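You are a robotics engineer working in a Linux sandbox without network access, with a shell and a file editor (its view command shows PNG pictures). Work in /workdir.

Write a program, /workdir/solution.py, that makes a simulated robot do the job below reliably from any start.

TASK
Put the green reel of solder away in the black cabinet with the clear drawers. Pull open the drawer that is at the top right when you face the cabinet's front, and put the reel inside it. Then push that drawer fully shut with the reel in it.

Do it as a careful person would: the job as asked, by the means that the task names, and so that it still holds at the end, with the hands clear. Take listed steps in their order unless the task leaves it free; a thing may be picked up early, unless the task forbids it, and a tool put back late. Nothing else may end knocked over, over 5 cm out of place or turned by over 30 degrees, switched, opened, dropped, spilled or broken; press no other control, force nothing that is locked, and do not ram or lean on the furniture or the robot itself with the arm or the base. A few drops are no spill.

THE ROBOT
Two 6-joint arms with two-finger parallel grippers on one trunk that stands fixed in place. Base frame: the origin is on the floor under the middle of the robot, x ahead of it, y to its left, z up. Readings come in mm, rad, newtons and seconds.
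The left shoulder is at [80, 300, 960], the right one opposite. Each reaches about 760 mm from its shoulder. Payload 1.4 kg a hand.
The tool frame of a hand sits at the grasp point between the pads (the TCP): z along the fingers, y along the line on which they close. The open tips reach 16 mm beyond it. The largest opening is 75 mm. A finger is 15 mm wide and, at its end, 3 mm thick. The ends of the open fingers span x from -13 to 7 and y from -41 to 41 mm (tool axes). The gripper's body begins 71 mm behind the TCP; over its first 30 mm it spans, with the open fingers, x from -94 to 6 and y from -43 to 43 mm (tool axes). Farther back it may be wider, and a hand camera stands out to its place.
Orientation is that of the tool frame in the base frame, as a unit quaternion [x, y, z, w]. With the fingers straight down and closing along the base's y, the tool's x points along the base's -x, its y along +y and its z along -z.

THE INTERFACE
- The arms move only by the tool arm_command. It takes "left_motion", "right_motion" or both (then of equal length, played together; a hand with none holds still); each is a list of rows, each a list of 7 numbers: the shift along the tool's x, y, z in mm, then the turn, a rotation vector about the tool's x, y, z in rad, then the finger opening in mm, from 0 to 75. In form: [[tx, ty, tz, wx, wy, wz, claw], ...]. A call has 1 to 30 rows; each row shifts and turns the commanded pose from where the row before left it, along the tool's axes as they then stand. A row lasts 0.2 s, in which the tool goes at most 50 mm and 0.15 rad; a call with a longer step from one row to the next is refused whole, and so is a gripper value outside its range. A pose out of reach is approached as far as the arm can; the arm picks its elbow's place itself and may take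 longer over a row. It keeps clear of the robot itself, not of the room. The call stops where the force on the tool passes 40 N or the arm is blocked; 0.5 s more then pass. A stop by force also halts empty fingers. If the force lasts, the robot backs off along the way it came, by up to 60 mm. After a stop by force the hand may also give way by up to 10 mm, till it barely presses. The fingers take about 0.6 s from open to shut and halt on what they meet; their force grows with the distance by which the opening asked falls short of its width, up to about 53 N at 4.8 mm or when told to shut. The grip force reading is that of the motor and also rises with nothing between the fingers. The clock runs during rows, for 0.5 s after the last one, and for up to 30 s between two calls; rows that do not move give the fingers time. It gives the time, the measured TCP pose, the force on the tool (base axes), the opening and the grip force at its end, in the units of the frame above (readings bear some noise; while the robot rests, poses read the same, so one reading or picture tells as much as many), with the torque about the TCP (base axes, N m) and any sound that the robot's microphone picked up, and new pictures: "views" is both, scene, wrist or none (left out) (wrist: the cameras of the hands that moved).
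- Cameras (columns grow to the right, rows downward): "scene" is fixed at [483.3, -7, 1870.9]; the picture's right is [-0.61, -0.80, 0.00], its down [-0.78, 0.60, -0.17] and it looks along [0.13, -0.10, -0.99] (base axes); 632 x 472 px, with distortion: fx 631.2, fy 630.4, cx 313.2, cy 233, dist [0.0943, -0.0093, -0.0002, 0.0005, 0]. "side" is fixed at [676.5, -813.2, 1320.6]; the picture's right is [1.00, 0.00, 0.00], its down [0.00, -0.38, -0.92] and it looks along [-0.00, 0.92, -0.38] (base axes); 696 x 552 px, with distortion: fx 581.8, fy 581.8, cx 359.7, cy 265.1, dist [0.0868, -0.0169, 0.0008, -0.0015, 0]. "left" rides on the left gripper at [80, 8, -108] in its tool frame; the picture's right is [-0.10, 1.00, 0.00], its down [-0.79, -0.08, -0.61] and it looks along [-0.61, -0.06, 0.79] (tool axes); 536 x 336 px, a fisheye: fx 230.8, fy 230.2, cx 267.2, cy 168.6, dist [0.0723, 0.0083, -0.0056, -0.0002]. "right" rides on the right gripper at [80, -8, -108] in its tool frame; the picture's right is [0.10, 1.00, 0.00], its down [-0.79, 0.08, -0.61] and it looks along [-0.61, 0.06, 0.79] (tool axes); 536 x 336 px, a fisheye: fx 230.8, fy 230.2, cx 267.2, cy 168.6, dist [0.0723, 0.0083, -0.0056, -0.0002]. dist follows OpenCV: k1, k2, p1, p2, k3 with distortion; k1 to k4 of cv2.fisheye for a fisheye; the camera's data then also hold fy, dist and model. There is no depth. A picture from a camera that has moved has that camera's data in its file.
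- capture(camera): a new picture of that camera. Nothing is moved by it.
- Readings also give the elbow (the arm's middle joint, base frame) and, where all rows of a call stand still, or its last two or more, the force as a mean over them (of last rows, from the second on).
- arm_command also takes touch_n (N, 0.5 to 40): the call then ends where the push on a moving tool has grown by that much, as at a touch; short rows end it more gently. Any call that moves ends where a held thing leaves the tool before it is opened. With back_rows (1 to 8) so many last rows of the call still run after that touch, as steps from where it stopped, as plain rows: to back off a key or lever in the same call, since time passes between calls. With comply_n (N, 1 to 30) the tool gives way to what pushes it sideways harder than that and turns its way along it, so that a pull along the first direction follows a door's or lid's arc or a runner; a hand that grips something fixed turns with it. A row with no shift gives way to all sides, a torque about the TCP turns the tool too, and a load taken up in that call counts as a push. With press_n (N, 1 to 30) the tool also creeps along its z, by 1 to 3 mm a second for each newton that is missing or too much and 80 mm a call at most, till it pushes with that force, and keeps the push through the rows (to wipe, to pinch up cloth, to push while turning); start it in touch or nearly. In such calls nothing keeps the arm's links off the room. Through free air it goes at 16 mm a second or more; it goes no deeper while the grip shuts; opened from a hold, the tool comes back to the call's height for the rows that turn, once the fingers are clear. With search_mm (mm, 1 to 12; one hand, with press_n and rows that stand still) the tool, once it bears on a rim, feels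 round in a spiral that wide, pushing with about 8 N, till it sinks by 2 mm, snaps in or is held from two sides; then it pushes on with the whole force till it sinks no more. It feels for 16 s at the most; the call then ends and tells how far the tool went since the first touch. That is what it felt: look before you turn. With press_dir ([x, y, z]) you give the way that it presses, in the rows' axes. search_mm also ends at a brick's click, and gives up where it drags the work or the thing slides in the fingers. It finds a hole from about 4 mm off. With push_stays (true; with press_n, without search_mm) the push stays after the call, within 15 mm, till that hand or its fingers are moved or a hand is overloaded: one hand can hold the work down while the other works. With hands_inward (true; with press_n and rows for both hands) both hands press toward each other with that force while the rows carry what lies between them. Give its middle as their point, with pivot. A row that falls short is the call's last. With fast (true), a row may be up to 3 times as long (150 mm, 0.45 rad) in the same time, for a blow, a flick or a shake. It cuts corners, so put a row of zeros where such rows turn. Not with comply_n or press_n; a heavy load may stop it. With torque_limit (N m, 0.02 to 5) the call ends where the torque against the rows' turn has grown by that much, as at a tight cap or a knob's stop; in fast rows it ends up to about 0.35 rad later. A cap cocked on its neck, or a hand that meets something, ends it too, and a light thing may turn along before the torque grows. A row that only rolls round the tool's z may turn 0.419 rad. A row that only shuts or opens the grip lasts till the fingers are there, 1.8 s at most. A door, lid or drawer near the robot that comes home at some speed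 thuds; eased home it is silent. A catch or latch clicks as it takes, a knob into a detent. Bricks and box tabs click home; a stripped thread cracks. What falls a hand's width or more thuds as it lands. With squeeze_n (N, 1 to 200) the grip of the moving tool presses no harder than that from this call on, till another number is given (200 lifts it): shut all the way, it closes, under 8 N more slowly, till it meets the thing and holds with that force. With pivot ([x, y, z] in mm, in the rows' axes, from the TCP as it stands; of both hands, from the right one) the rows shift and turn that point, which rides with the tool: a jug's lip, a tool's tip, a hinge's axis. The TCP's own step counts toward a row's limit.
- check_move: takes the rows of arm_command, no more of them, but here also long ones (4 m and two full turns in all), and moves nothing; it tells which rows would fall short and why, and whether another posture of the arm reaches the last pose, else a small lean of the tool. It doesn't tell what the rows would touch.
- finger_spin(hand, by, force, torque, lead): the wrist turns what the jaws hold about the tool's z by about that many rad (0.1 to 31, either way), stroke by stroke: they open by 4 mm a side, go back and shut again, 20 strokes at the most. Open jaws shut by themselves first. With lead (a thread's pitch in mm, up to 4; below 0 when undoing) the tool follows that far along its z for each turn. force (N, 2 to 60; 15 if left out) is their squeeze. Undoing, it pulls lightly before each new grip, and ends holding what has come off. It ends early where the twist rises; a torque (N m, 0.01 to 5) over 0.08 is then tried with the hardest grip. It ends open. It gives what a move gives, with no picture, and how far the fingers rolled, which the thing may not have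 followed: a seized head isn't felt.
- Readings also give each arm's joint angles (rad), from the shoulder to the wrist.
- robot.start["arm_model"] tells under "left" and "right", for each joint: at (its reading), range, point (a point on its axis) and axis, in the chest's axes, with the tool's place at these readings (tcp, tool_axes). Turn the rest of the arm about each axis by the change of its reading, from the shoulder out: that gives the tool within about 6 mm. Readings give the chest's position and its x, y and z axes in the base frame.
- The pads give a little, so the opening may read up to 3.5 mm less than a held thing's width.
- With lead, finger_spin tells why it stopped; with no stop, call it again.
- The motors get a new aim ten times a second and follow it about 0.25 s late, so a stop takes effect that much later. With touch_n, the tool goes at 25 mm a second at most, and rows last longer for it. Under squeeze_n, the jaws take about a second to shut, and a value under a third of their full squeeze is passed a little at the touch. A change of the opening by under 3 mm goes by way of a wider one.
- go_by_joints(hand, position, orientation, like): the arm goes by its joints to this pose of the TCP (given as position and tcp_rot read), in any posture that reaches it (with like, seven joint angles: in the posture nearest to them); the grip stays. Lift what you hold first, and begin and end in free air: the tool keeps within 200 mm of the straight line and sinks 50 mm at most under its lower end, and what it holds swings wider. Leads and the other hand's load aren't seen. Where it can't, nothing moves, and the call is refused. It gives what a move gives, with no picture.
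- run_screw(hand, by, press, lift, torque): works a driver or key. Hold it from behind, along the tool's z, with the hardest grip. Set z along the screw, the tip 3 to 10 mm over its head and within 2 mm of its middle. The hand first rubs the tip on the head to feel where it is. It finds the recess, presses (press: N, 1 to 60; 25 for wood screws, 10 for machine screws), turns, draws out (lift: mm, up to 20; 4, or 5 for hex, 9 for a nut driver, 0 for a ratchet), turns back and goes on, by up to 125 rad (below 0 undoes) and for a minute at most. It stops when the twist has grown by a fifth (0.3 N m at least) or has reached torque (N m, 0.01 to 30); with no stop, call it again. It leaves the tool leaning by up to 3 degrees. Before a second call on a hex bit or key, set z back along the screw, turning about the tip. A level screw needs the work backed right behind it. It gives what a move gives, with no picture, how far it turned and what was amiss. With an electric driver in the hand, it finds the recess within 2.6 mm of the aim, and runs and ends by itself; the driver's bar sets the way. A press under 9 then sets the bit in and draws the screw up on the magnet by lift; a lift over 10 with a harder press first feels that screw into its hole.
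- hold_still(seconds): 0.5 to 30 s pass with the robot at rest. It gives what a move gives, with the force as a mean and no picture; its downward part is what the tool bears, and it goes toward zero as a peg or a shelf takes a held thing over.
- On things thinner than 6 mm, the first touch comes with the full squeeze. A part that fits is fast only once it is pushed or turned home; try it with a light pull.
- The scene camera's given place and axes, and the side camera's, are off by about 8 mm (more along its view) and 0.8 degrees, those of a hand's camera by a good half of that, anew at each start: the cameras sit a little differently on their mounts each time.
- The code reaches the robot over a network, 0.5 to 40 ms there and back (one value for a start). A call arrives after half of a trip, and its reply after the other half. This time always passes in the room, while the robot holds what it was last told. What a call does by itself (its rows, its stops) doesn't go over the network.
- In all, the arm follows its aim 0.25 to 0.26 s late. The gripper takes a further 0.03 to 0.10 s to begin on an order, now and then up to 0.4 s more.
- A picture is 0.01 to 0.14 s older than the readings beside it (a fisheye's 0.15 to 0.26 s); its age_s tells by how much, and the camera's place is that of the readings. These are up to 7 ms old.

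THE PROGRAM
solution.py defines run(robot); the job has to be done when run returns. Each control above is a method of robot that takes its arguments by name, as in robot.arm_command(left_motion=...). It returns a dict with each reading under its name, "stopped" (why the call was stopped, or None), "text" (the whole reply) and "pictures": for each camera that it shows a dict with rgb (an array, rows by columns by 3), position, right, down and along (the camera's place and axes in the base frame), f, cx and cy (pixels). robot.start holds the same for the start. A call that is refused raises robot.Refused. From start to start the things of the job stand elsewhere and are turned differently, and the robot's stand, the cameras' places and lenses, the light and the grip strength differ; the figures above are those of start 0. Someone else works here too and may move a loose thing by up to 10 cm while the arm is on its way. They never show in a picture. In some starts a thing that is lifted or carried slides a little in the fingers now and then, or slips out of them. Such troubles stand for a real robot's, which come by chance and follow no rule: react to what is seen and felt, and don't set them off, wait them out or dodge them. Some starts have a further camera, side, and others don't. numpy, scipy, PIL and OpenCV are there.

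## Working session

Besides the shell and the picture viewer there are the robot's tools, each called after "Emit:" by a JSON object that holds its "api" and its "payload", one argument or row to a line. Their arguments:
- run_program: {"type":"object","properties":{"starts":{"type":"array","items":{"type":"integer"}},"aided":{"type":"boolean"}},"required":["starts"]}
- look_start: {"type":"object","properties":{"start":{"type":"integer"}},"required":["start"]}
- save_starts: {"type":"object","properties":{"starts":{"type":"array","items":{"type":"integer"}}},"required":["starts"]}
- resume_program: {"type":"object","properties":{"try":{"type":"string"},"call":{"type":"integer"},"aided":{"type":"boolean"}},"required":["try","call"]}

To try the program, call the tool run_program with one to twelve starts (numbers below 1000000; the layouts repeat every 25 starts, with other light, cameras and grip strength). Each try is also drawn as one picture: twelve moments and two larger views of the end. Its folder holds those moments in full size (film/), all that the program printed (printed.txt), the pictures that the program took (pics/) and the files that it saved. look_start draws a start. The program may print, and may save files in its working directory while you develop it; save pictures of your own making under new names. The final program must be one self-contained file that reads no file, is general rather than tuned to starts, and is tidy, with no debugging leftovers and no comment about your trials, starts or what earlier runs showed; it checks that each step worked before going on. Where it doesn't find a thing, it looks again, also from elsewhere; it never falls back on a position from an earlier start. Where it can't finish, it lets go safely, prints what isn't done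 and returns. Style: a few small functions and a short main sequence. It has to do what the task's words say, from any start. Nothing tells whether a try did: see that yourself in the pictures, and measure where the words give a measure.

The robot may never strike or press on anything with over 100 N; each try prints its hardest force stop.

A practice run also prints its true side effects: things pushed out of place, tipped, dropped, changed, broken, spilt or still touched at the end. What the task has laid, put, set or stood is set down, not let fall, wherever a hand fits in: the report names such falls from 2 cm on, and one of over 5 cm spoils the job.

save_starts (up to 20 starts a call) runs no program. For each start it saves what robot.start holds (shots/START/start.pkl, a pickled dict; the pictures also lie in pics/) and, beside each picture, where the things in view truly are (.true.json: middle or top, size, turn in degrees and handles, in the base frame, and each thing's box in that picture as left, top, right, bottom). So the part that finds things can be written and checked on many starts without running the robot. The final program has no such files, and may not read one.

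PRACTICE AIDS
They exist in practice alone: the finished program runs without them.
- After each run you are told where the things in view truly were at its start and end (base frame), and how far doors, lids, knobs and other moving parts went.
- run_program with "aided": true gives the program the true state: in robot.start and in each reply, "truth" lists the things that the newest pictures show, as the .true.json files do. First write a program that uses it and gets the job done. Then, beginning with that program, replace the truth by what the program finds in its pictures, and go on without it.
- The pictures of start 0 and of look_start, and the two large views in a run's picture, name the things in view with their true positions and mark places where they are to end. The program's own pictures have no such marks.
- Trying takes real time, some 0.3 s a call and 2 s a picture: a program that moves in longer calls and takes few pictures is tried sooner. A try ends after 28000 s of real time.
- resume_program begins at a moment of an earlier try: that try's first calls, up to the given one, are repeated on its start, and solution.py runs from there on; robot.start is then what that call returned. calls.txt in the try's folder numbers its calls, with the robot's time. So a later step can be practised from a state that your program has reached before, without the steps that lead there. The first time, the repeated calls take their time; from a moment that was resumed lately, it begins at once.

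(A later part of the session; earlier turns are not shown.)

Emit:
{"api": "run_program", "payload": {
  "starts": [1000,1001,1003,1007,1013,1018]
}}

```text
start 1000: the program ran to its end; ended at 239 s after 84 calls; force stops 0; side effects: none; picture: runs/052_start1000/film.png
truly, at the start (base frame, mm): top right small parts cabinet drawer middle [860.0, -73.0, 925.0], slid to 0.0 (shut 0.0, open 125.0); solder reel middle [689.0, -197.0, 754.0], turned 175.0 degrees; top right small parts cabinet drawer inside top [862.0, -73.0, 906.0], turned -90.0 degrees; tester's TEST key middle [474.0, 357.0, 764.0], slid to -0.0 (shut 0.0, open 2.0); cell tester's contact clip middle [465.0, 383.0, 770.0], turned to -0.0 degrees (shut 0.0, open 100.0); cell tester middle [495.0, 380.0, 754.0], turned -96.0 degrees; pencil middle [270.0, 250.0, 744.0], turned -90.0 degrees; steel parts dish middle [520.0, 200.0, 761.0], turned -90.0 degrees; rechargeable cell middle [488.0, 475.0, 742.0], turned -66.0 degrees; rechargeable cell middle [529.0, 448.0, 742.0], turned -116.0 degrees; insulating tape middle [445.0, 90.0, 749.0], turned -90.0 degrees; small circuit board middle [450.0, 520.0, 744.0], turned -83.0 degrees; cross screwdriver middle [660.0, 330.0, 755.0], turned -6.0 degrees; cell charger's contact clip middle [600.0, 475.0, 770.0], turned to -0.0 degrees (shut 0.0, open 100.0); small circuit board middle [542.0, 518.0, 744.0], turned -89.0 degrees; parts bin middle [540.0, -50.0, 802.0], turned -90.0 degrees
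truly, at the end (base frame, mm): top right small parts cabinet drawer middle [860.0, -73.0, 925.0], slid to -0.0 (shut 0.0, open 125.0); solder reel middle [847.0, -65.0, 920.0], turned 180.0 degrees; top right small parts cabinet drawer inside top [862.0, -73.0, 906.0], turned -90.0 degrees; tester's TEST key middle [474.0, 357.0, 764.0], slid to -0.0 (shut 0.0, open 2.0); cell tester's contact clip middle [465.0, 383.0, 770.0], turned to -0.0 degrees (shut 0.0, open 100.0); cell tester middle [495.0, 380.0, 754.0], turned -96.0 degrees; pencil middle [270.0, 250.0, 744.0], turned -90.0 degrees; steel parts dish middle [520.0, 200.0, 761.0], turned -90.0 degrees; rechargeable cell middle [488.0, 475.0, 742.0], turned -66.0 degrees; rechargeable cell middle [529.0, 448.0, 742.0], turned -116.0 degrees; insulating tape middle [445.0, 90.0, 749.0], turned -90.0 degrees; small circuit board middle [450.0, 520.0, 744.0], turned -83.0 degrees; cross screwdriver middle [660.0, 330.0, 755.0], turned -6.0 degrees; cell charger's contact clip middle [600.0, 475.0, 770.0], turned to -0.0 degrees (shut 0.0, open 100.0); small circuit board middle [542.0, 518.0, 744.0], turned -89.0 degrees; pliers middle [658.0, 178.0, 748.0], turned -81.0 degrees
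truly, parts that move: top right small parts cabinet drawer slides from 0 (shut) to 125 (open) mm: 0 at the start, 0 to 124.8 on the way, -0 at the end; tester's TEST key slides from 0 (shut) to 2 (open) mm: -0 at the start, -0 to -0 on the way, -0 at the end; cell tester's contact clip turns from 0 (shut) to 100 (open) degrees: -0 at the start, -0 to -0 on the way, -0 at the end; cell charger's contact clip turns from 0 (shut) to 100 (open) degrees: -0 at the start, -0 to -0 on the way, -0 at the end; top third small parts cabinet drawer slides from 0 (shut) to 125 (open) mm: 0 at the start, 0 to 0 on the way, 0 at the end; middle right small parts cabinet drawer slides from 0 (shut) to 125 (open) mm: 0 at the start, 0 to 0 on the way, 0 at the end; middle third small parts cabinet drawer slides from 0 (shut) to 125 (open) mm: 0 at the start, 0 to 0 on the way, 0 at the end; bottom right small parts cabinet drawer slides from 0 (shut) to 125 (open) mm: 0 at the start, 0 to 0 on the way, 0 at the end
Done: the reel is in the top right drawer, and the drawer is shut.

start 1001: the program ran to its end; ended at 235 s after 81 calls; force stops 0; side effects: none; picture: runs/052_start1001/film.png
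truly, at the start (base frame, mm): top right small parts cabinet drawer middle [860.0, -173.0, 925.0], slid to 0.0 (shut 0.0, open 125.0); solder reel middle [684.0, -280.0, 754.0], turned 153.0 degrees; cell tester's contact clip middle [465.0, 283.0, 770.0], turned to -0.0 degrees (shut 0.0, open 100.0); tester's TEST key middle [474.0, 257.0, 764.0], slid to -0.0 (shut 0.0, open 2.0); cell tester middle [495.0, 280.0, 754.0], turned -96.0 degrees; rechargeable cell middle [488.0, 375.0, 742.0], turned -66.0 degrees; small circuit board middle [450.0, 420.0, 744.0], turned -83.0 degrees; rechargeable cell middle [529.0, 348.0, 742.0], turned -116.0 degrees; small circuit board middle [542.0, 418.0, 744.0], turned -89.0 degrees; parts bin middle [540.0, -150.0, 802.0], turned -90.0 degrees; pencil middle [270.0, 150.0, 744.0], turned -90.0 degrees; cell charger's contact clip middle [600.0, 375.0, 770.0], turned to -0.0 degrees (shut 0.0, open 100.0); steel parts dish middle [520.0, 100.0, 761.0], turned -90.0 degrees; used adapter board middle [270.0, -100.0, 744.0], turned -90.0 degrees; cell charger middle [641.0, 375.0, 757.0], turned -90.0 degrees; used adapter board middle [595.0, -135.0, 748.0], turned -104.0 degrees
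truly, at the end (base frame, mm): top right small parts cabinet drawer middle [860.0, -173.0, 925.0], slid to -0.0 (shut 0.0, open 125.0); solder reel middle [839.0, -171.0, 920.0], turned 151.0 degrees; top right small parts cabinet drawer inside top [862.0, -173.0, 906.0], turned -90.0 degrees; cell tester's contact clip middle [465.0, 283.0, 770.0], turned to -0.0 degrees (shut 0.0, open 100.0); tester's TEST key middle [474.0, 257.0, 764.0], slid to -0.0 (shut 0.0, open 2.0); cell tester middle [495.0, 280.0, 754.0], turned -96.0 degrees; small circuit board middle [450.0, 420.0, 744.0], turned -83.0 degrees; rechargeable cell middle [529.0, 348.0, 742.0], turned -116.0 degrees; pencil middle [270.0, 150.0, 744.0], turned -90.0 degrees; cell charger's contact clip middle [600.0, 375.0, 770.0], turned to -0.0 degrees (shut 0.0, open 100.0); steel parts dish middle [520.0, 100.0, 761.0], turned -90.0 degrees; cell charger middle [641.0, 375.0, 757.0], turned -90.0 degrees; cross screwdriver middle [660.0, 230.0, 755.0], turned -6.0 degrees; reflow plate's knob middle [645.0, 482.0, 765.0], turned to 0.0 degrees (shut 0.0, open 120.0); insulating tape middle [445.0, -10.0, 749.0], turned -90.0 degrees; pliers middle [658.0, 78.0, 748.0], turned -81.0 degrees
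truly, parts that move: top right small parts cabinet drawer slides from 0 (shut) to 125 (open) mm: 0 at the start, 0 to 124.8 on the way, -0 at the end; cell tester's contact clip turns from 0 (shut) to 100 (open) degrees: -0 at the start, -0 to -0 on the way, -0 at the end; tester's TEST key slides from 0 (shut) to 2 (open) mm: -0 at the start, -0 to -0 on the way, -0 at the end; cell charger's contact clip turns from 0 (shut) to 100 (open) degrees: -0 at the start, -0 to -0 on the way, -0 at the end; reflow plate's knob turns from 0 (shut) to 120 (open) degrees: 0 at the start, 0 to 0 on the way, 0 at the end; top third small parts cabinet drawer slides from 0 (shut) to 125 (open) mm: 0 at the start, 0 to 0 on the way, 0 at the end; middle right small parts cabinet drawer slides from 0 (shut) to 125 (open) mm: 0 at the start, 0 to 0 on the way, 0 at the end; middle third small parts cabinet drawer slides from 0 (shut) to 125 (open) mm: 0 at the start, 0 to 0 on the way, 0 at the end
Done: the reel is in the top right drawer, and the drawer is shut.

start 1003: the program ran to its end; ended at 308 s after 103 calls; force stops 0; side effects: none; picture: runs/052_start1003/film.png
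truly, at the start (base frame, mm): top right small parts cabinet drawer middle [769.0, -165.0, 925.0], slid to 0.0 (shut 0.0, open 125.0); solder reel middle [566.0, -127.0, 754.0], turned 168.0 degrees; top right small parts cabinet drawer inside top [770.0, -166.0, 906.0], turned -135.0 degrees; used adapter board middle [403.0, 304.0, 744.0], turned -135.0 degrees; insulating tape middle [590.0, 244.0, 749.0], turned -135.0 degrees; pencil middle [580.0, 481.0, 744.0], turned -135.0 degrees; box of wood screws middle [668.0, -251.0, 766.0], turned -51.0 degrees; parts bin middle [559.0, 78.0, 802.0], turned -135.0 degrees; steel parts dish middle [721.0, 269.0, 761.0], turned -135.0 degrees; used adapter board middle [608.0, 49.0, 748.0], turned -149.0 degrees; used adapter board middle [607.0, 1.0, 748.0], turned -127.0 degrees; middle right small parts cabinet drawer middle [769.0, -165.0, 848.0], slid to 0.0 (shut 0.0, open 125.0); bottom right small parts cabinet drawer middle [769.0, -165.0, 770.0], slid to 0.0 (shut 0.0, open 125.0); tester's TEST key middle [800.0, 412.0, 764.0], slid to -0.0 (shut 0.0, open 2.0); pliers middle [803.0, 156.0, 748.0], turned -126.0 degrees
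truly, at the end (base frame, mm): top right small parts cabinet drawer middle [769.0, -165.0, 925.0], slid to -0.0 (shut 0.0, open 125.0); solder reel middle [770.0, -165.0, 920.0], turned 169.0 degrees; top right small parts cabinet drawer inside top [770.0, -166.0, 906.0], turned -135.0 degrees; used adapter board middle [403.0, 304.0, 744.0], turned -135.0 degrees; insulating tape middle [590.0, 244.0, 749.0], turned -135.0 degrees; pencil middle [580.0, 481.0, 744.0], turned -135.0 degrees; parts bin middle [559.0, 78.0, 802.0], turned -135.0 degrees; steel parts dish middle [721.0, 269.0, 761.0], turned -135.0 degrees; used adapter board middle [608.0, 49.0, 748.0], turned -149.0 degrees; used adapter board middle [607.0, 1.0, 748.0], turned -127.0 degrees; box of wood screws middle [668.0, -251.0, 766.0], turned -51.0 degrees; tester's TEST key middle [800.0, 412.0, 764.0], slid to -0.0 (shut 0.0, open 2.0); pliers middle [803.0, 156.0, 748.0], turned -126.0 degrees
truly, parts that move: top right small parts cabinet drawer slides from 0 (shut) to 125 (open) mm: 0 at the start, 0 to 124.8 on the way, -0 at the end; middle right small parts cabinet drawer slides from 0 (shut) to 125 (open) mm: 0 at the start, 0 to 0 on the way, 0 at the end; bottom right small parts cabinet drawer slides from 0 (shut) to 125 (open) mm: 0 at the start, 0 to 0 on the way, 0 at the end; tester's TEST key slides from 0 (shut) to 2 (open) mm: -0 at the start, -0 to -0 on the way, -0 at the end; top third small parts cabinet drawer slides from 0 (shut) to 125 (open) mm: 0 at the start, 0 to 0 on the way, 0 at the end; middle third small parts cabinet drawer slides from 0 (shut) to 125 (open) mm: 0 at the start, 0 to 0 on the way, 0 at the end; top second small parts cabinet drawer slides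 from 0 (shut) to 125 (open) mm: 0 at the start, 0 to 0 on the way, 0 at the end; bottom third small parts cabinet drawer slides from 0 (shut) to 125 (open) mm: 0 at the start, 0 to 0 on the way, 0 at the end
Done: the reel is in the top right drawer, and the drawer is shut.

start 1007: the program ran to its end; ended at 456 s after 155 calls; force stops 0; side effects: none; picture: runs/052_start1007/film.png
truly, at the start (base frame, mm): top right small parts cabinet drawer middle [769.0, -165.0, 925.0], slid to 0.0 (shut 0.0, open 125.0); solder reel middle [556.0, -107.0, 754.0], turned 62.0 degrees; top right small parts cabinet drawer inside top [770.0, -166.0, 906.0], turned -135.0 degrees; used adapter board middle [403.0, 304.0, 744.0], turned -135.0 degrees; insulating tape middle [590.0, 244.0, 749.0], turned -135.0 degrees; pencil middle [580.0, 481.0, 744.0], turned -135.0 degrees; box of wood screws middle [668.0, -251.0, 766.0], turned -51.0 degrees; parts bin middle [559.0, 78.0, 802.0], turned -135.0 degrees; small screw middle [691.0, 269.0, 756.0], turned 25.0 degrees; steel parts dish middle [721.0, 269.0, 761.0], turned -135.0 degrees; small screw middle [722.0, 254.0, 756.0], turned -22.0 degrees; small screw middle [730.0, 290.0, 756.0], turned -69.0 degrees; used adapter board middle [608.0, 49.0, 748.0], turned -149.0 degrees; used adapter board middle [607.0, 1.0, 748.0], turned -127.0 degrees; middle right small parts cabinet drawer middle [769.0, -165.0, 848.0], slid to 0.0 (shut 0.0, open 125.0); bottom right small parts cabinet drawer middle [769.0, -165.0, 770.0], slid to 0.0 (shut 0.0, open 125.0)
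truly, at the end (base frame, mm): top right small parts cabinet drawer middle [769.0, -165.0, 925.0], slid to -0.0 (shut 0.0, open 125.0); solder reel middle [776.0, -148.0, 920.0], turned 53.0 degrees; top right small parts cabinet drawer inside top [770.0, -166.0, 906.0], turned -135.0 degrees; used adapter board middle [403.0, 304.0, 744.0], turned -135.0 degrees; insulating tape middle [590.0, 244.0, 749.0], turned -135.0 degrees; pencil middle [580.0, 481.0, 744.0], turned -135.0 degrees; parts bin middle [559.0, 78.0, 802.0], turned -135.0 degrees; small screw middle [691.0, 269.0, 756.0], turned 25.0 degrees; steel parts dish middle [721.0, 269.0, 761.0], turned -135.0 degrees; small screw middle [722.0, 254.0, 756.0], turned -22.0 degrees; small screw middle [730.0, 290.0, 756.0], turned -69.0 degrees; used adapter board middle [608.0, 49.0, 748.0], turned -149.0 degrees; used adapter board middle [607.0, 1.0, 748.0], turned -127.0 degrees; box of wood screws middle [668.0, -251.0, 766.0], turned -51.0 degrees; tester's TEST key middle [800.0, 412.0, 764.0], slid to -0.0 (shut 0.0, open 2.0); pliers middle [803.0, 156.0, 748.0], turned -126.0 degrees
truly, parts that move: top right small parts cabinet drawer slides from 0 (shut) to 125 (open) mm: 0 at the start, 0 to 124.8 on the way, -0 at the end; middle right small parts cabinet drawer slides from 0 (shut) to 125 (open) mm: 0 at the start, 0 to 0 on the way, 0 at the end; bottom right small parts cabinet drawer slides from 0 (shut) to 125 (open) mm: 0 at the start, 0 to 0 on the way, 0 at the end; tester's TEST key slides from 0 (shut) to 2 (open) mm: -0 at the start, -0 to -0 on the way, -0 at the end; top third small parts cabinet drawer slides from 0 (shut) to 125 (open) mm: 0 at the start, 0 to 0 on the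 way, 0 at the end; middle third small parts cabinet drawer slides from 0 (shut) to 125 (open) mm: 0 at the start, 0 to 0 on the way, 0 at the end; top second small parts cabinet drawer slides from 0 (shut) to 125 (open) mm: 0 at the start, 0 to 0 on the way, 0 at the end; bottom third small parts cabinet drawer slides from 0 (shut) to 125 (open) mm: 0 at the start, 0 to 0 on the way, 0 at the end
Done: the reel is in the top right drawer, and the drawer is shut.

start 1013: the program ran to its end; ended at 202 s after 70 calls; force stops 0; side effects: none; picture: runs/052_start1013/film.png
truly, at the start (base frame, mm): top right small parts cabinet drawer middle [860.0, -73.0, 925.0], slid to 0.0 (shut 0.0, open 125.0); solder reel middle [669.0, -181.0, 754.0], turned 168.0 degrees; top right small parts cabinet drawer inside top [862.0, -73.0, 906.0], turned -90.0 degrees; tester's TEST key middle [474.0, 357.0, 764.0], slid to -0.0 (shut 0.0, open 2.0); cell tester's contact clip middle [465.0, 383.0, 770.0], turned to -0.0 degrees (shut 0.0, open 100.0); cell tester middle [495.0, 380.0, 754.0], turned -96.0 degrees; pencil middle [270.0, 250.0, 744.0], turned -90.0 degrees; steel parts dish middle [520.0, 200.0, 761.0], turned -90.0 degrees; rechargeable cell middle [488.0, 475.0, 742.0], turned -66.0 degrees; rechargeable cell middle [529.0, 448.0, 742.0], turned -116.0 degrees; insulating tape middle [445.0, 90.0, 749.0], turned -90.0 degrees; small circuit board middle [450.0, 520.0, 744.0], turned -83.0 degrees; cross screwdriver middle [660.0, 330.0, 755.0], turned -6.0 degrees; cell charger's contact clip middle [600.0, 475.0, 770.0], turned to -0.0 degrees (shut 0.0, open 100.0); small circuit board middle [542.0, 518.0, 744.0], turned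 -89.0 degrees; pliers middle [658.0, 178.0, 748.0], turned -81.0 degrees
truly, at the end (base frame, mm): top right small parts cabinet drawer middle [860.0, -73.0, 925.0], slid to -0.0 (shut 0.0, open 125.0); solder reel middle [850.0, -76.0, 920.0], turned 118.0 degrees; tester's TEST key middle [474.0, 357.0, 764.0], slid to -0.0 (shut 0.0, open 2.0); cell tester's contact clip middle [465.0, 383.0, 770.0], turned to -0.0 degrees (shut 0.0, open 100.0); cell tester middle [495.0, 380.0, 754.0], turned -96.0 degrees; pencil middle [270.0, 250.0, 744.0], turned -90.0 degrees; steel parts dish middle [520.0, 200.0, 761.0], turned -90.0 degrees; rechargeable cell middle [488.0, 475.0, 742.0], turned -66.0 degrees; rechargeable cell middle [529.0, 448.0, 742.0], turned -116.0 degrees; insulating tape middle [445.0, 90.0, 749.0], turned -90.0 degrees; small circuit board middle [450.0, 520.0, 744.0], turned -83.0 degrees; cross screwdriver middle [660.0, 330.0, 755.0], turned -6.0 degrees; cell charger's contact clip middle [600.0, 475.0, 770.0], turned to -0.0 degrees (shut 0.0, open 100.0); small circuit board middle [542.0, 518.0, 744.0], turned -89.0 degrees; pliers middle [658.0, 178.0, 748.0], turned -81.0 degrees; cell charger middle [641.0, 475.0, 757.0], turned -90.0 degrees
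truly, parts that move: top right small parts cabinet drawer slides from 0 (shut) to 125 (open) mm: 0 at the start, 0 to 124.8 on the way, -0 at the end; tester's TEST key slides from 0 (shut) to 2 (open) mm: -0 at the start, -0 to -0 on the way, -0 at the end; cell tester's contact clip turns from 0 (shut) to 100 (open) degrees: -0 at the start, -0 to -0 on the way, -0 at the end; cell charger's contact clip turns from 0 (shut) to 100 (open) degrees: -0 at the start, -0 to -0 on the way, -0 at the end; top third small parts cabinet drawer slides from 0 (shut) to 125 (open) mm: 0 at the start, 0 to 0 on the way, 0 at the end; middle right small parts cabinet drawer slides from 0 (shut) to 125 (open) mm: 0 at the start, 0 to 0 on the way, 0 at the end; middle third small parts cabinet drawer slides from 0 (shut) to 125 (open) mm: 0 at the start, 0 to 0 on the way, 0 at the end; bottom right small parts cabinet drawer slides from 0 (shut) to 125 (open) mm: 0 at the start, 0 to 0 on the way, 0 at the end
Done: the reel is in the top right drawer, and the drawer is shut.

start 1018: the program ran to its end; ended at 206 s after 72 calls; force stops 1, the hardest at 40 N; side effects: none; picture: runs/052_start1018/film.png
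truly, at the start (base frame, mm): top right small parts cabinet drawer middle [860.0, -73.0, 925.0], slid to 0.0 (shut 0.0, open 125.0); solder reel middle [682.0, -173.0, 754.0], turned -72.0 degrees; tester's TEST key middle [474.0, 357.0, 764.0], slid to -0.0 (shut 0.0, open 2.0); cell tester's contact clip middle [465.0, 383.0, 770.0], turned to -0.0 degrees (shut 0.0, open 100.0); cell tester middle [495.0, 380.0, 754.0], turned -96.0 degrees; pencil middle [270.0, 250.0, 744.0], turned -90.0 degrees; steel parts dish middle [520.0, 200.0, 761.0], turned -90.0 degrees; rechargeable cell middle [488.0, 475.0, 742.0], turned -66.0 degrees; rechargeable cell middle [529.0, 448.0, 742.0], turned -116.0 degrees; insulating tape middle [445.0, 90.0, 749.0], turned -90.0 degrees; small circuit board middle [450.0, 520.0, 744.0], turned -83.0 degrees; cross screwdriver middle [660.0, 330.0, 755.0], turned -6.0 degrees; cell charger's contact clip middle [600.0, 475.0, 770.0], turned to -0.0 degrees (shut 0.0, open 100.0); small circuit board middle [542.0, 518.0, 744.0], turned -89.0 degrees; parts bin middle [540.0, -50.0, 802.0], turned -90.0 degrees; pliers middle [658.0, 178.0, 748.0], turned -81.0 degrees
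truly, at the end (base frame, mm): top right small parts cabinet drawer middle [860.0, -73.0, 925.0], slid to -0.0 (shut 0.0, open 125.0); solder reel middle [840.0, -75.0, 920.0], turned -118.0 degrees; tester's TEST key middle [474.0, 357.0, 764.0], slid to -0.0 (shut 0.0, open 2.0); cell tester's contact clip middle [465.0, 383.0, 770.0], turned to -0.0 degrees (shut 0.0, open 100.0); cell tester middle [495.0, 380.0, 754.0], turned -96.0 degrees; pencil middle [270.0, 250.0, 744.0], turned -90.0 degrees; steel parts dish middle [520.0, 200.0, 761.0], turned -90.0 degrees; rechargeable cell middle [488.0, 475.0, 742.0], turned -66.0 degrees; rechargeable cell middle [529.0, 448.0, 742.0], turned -116.0 degrees; insulating tape middle [445.0, 90.0, 749.0], turned -90.0 degrees; small circuit board middle [450.0, 520.0, 744.0], turned -83.0 degrees; cross screwdriver middle [660.0, 330.0, 755.0], turned -6.0 degrees; cell charger's contact clip middle [600.0, 475.0, 770.0], turned to -0.0 degrees (shut 0.0, open 100.0); small circuit board middle [542.0, 518.0, 744.0], turned -89.0 degrees; pliers middle [658.0, 178.0, 748.0], turned -81.0 degrees; cell charger middle [641.0, 475.0, 757.0], turned -90.0 degrees
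truly, parts that move: top right small parts cabinet drawer slides from 0 (shut) to 125 (open) mm: 0 at the start, 0 to 124.8 on the way, -0 at the end; tester's TEST key slides from 0 (shut) to 2 (open) mm: -0 at the start, -0 to -0 on the way, -0 at the end; cell tester's contact clip turns from 0 (shut) to 100 (open) degrees: -0 at the start, -0 to -0 on the way, -0 at the end; cell charger's contact clip turns from 0 (shut) to 100 (open) degrees: -0 at the start, -0 to -0 on the way, -0 at the end; top third small parts cabinet drawer slides from 0 (shut) to 125 (open) mm: 0 at the start, 0 to 0 on the way, 0 at the end; middle right small parts cabinet drawer slides from 0 (shut) to 125 (open) mm: 0 at the start, 0 to 0 on the way, 0 at the end; middle third small parts cabinet drawer slides from 0 (shut) to 125 (open) mm: 0 at the start, 0 to 0 on the way, 0 at the end; bottom right small parts cabinet drawer slides from 0 (shut) to 125 (open) mm: 0 at the start, 0 to 0 on the way, 0 at the end
Done: the reel is in the top right drawer, and the drawer is shut.
```

```bash
cd /workdir; cmp solution.py dev/final_052.py && echo same; ls runs | tail -7; ls runs/052_start1007 runs/052_start1007/film; cat runs/052_start1007/printed.txt; head -c 1500 runs/052_start1007/calls.txt
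```

```text
same
051_start3
052_start1000
052_start1001
052_start1003
052_start1007
052_start1013
052_start1018
runs/052_start1007:
calls.txt
film
film.png
pics
printed.txt
solution.py

runs/052_start1007/film:
00_0s.png
01_21s.png
02_45s.png
03_91s.png
04_116s.png
05_144s.png
06_175s.png
07_213s.png
08_267s.png
09_347s.png
10_408s.png
11_456s.png
Done: the reel is in the top right drawer, and the drawer is shut.
1 5.6 s arm_command
2 5.6 s capture
3 12.1 s arm_command
4 12.1 s capture
5 21.2 s arm_command
6 21.2 s capture
7 29.2 s arm_command
8 30.7 s arm_command
9 34.7 s arm_command
10 34.7 s capture
11 39.9 s arm_command
12 43.0 s arm_command
13 45.4 s arm_command
14 48.0 s arm_command
15 50.3 s arm_command
16 52.6 s arm_command
17 53.5 s arm_command
18 55.2 s arm_command
19 59.4 s arm_command
20 61.7 s arm_command
21 64.1 s arm_command
22 66.4 s arm_command
23 68.8 s arm_command
24 71.1 s arm_command
25 71.8 s arm_command
26 73.8 s arm_command
27 76.5 s arm_command
28 79.9 s arm_command
29 84.1 s arm_command
30 90.5 s arm_command
31 90.5 s capture
32 97.2 s arm_command
33 101.6 s arm_command
34 101.7 s capture
35 105.7 s arm_command
36 105.7 s capture
37 109.4 s arm_command
38 109.4 s capture
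39 111.0 s arm_command
40 115.7 s arm_command
41 120.3 s arm_command
42 125.9 s arm_command
43 126.0 s capture
44 132.8 s arm_command
45 137.0 s arm_command
46 139.8 s arm_command
47 144.4 s arm_command
48 146.7 s arm_command
49 149.1 s arm_command
50 151.4 s arm_command
51 153.8 s arm_command
52 154.5 s arm_command
53 156.0 s arm_command
54 158.8 s arm_command
55 164.2 s arm_command
56 168.4 s arm_command
57 174.9 s arm_command
58 174.9 s capture
59 177.5 s arm_command
60 177.5 s capture
61 187.0 s arm_command
62 191.4 s arm_command
63 191.5 s capture
64 195.5 s arm_command
65 195.5 s capture
66 199.0 s arm_command
67 199.0 s capture
68 202.5 s arm_command
69 208.8 s arm_command
70 213.2 s a
```

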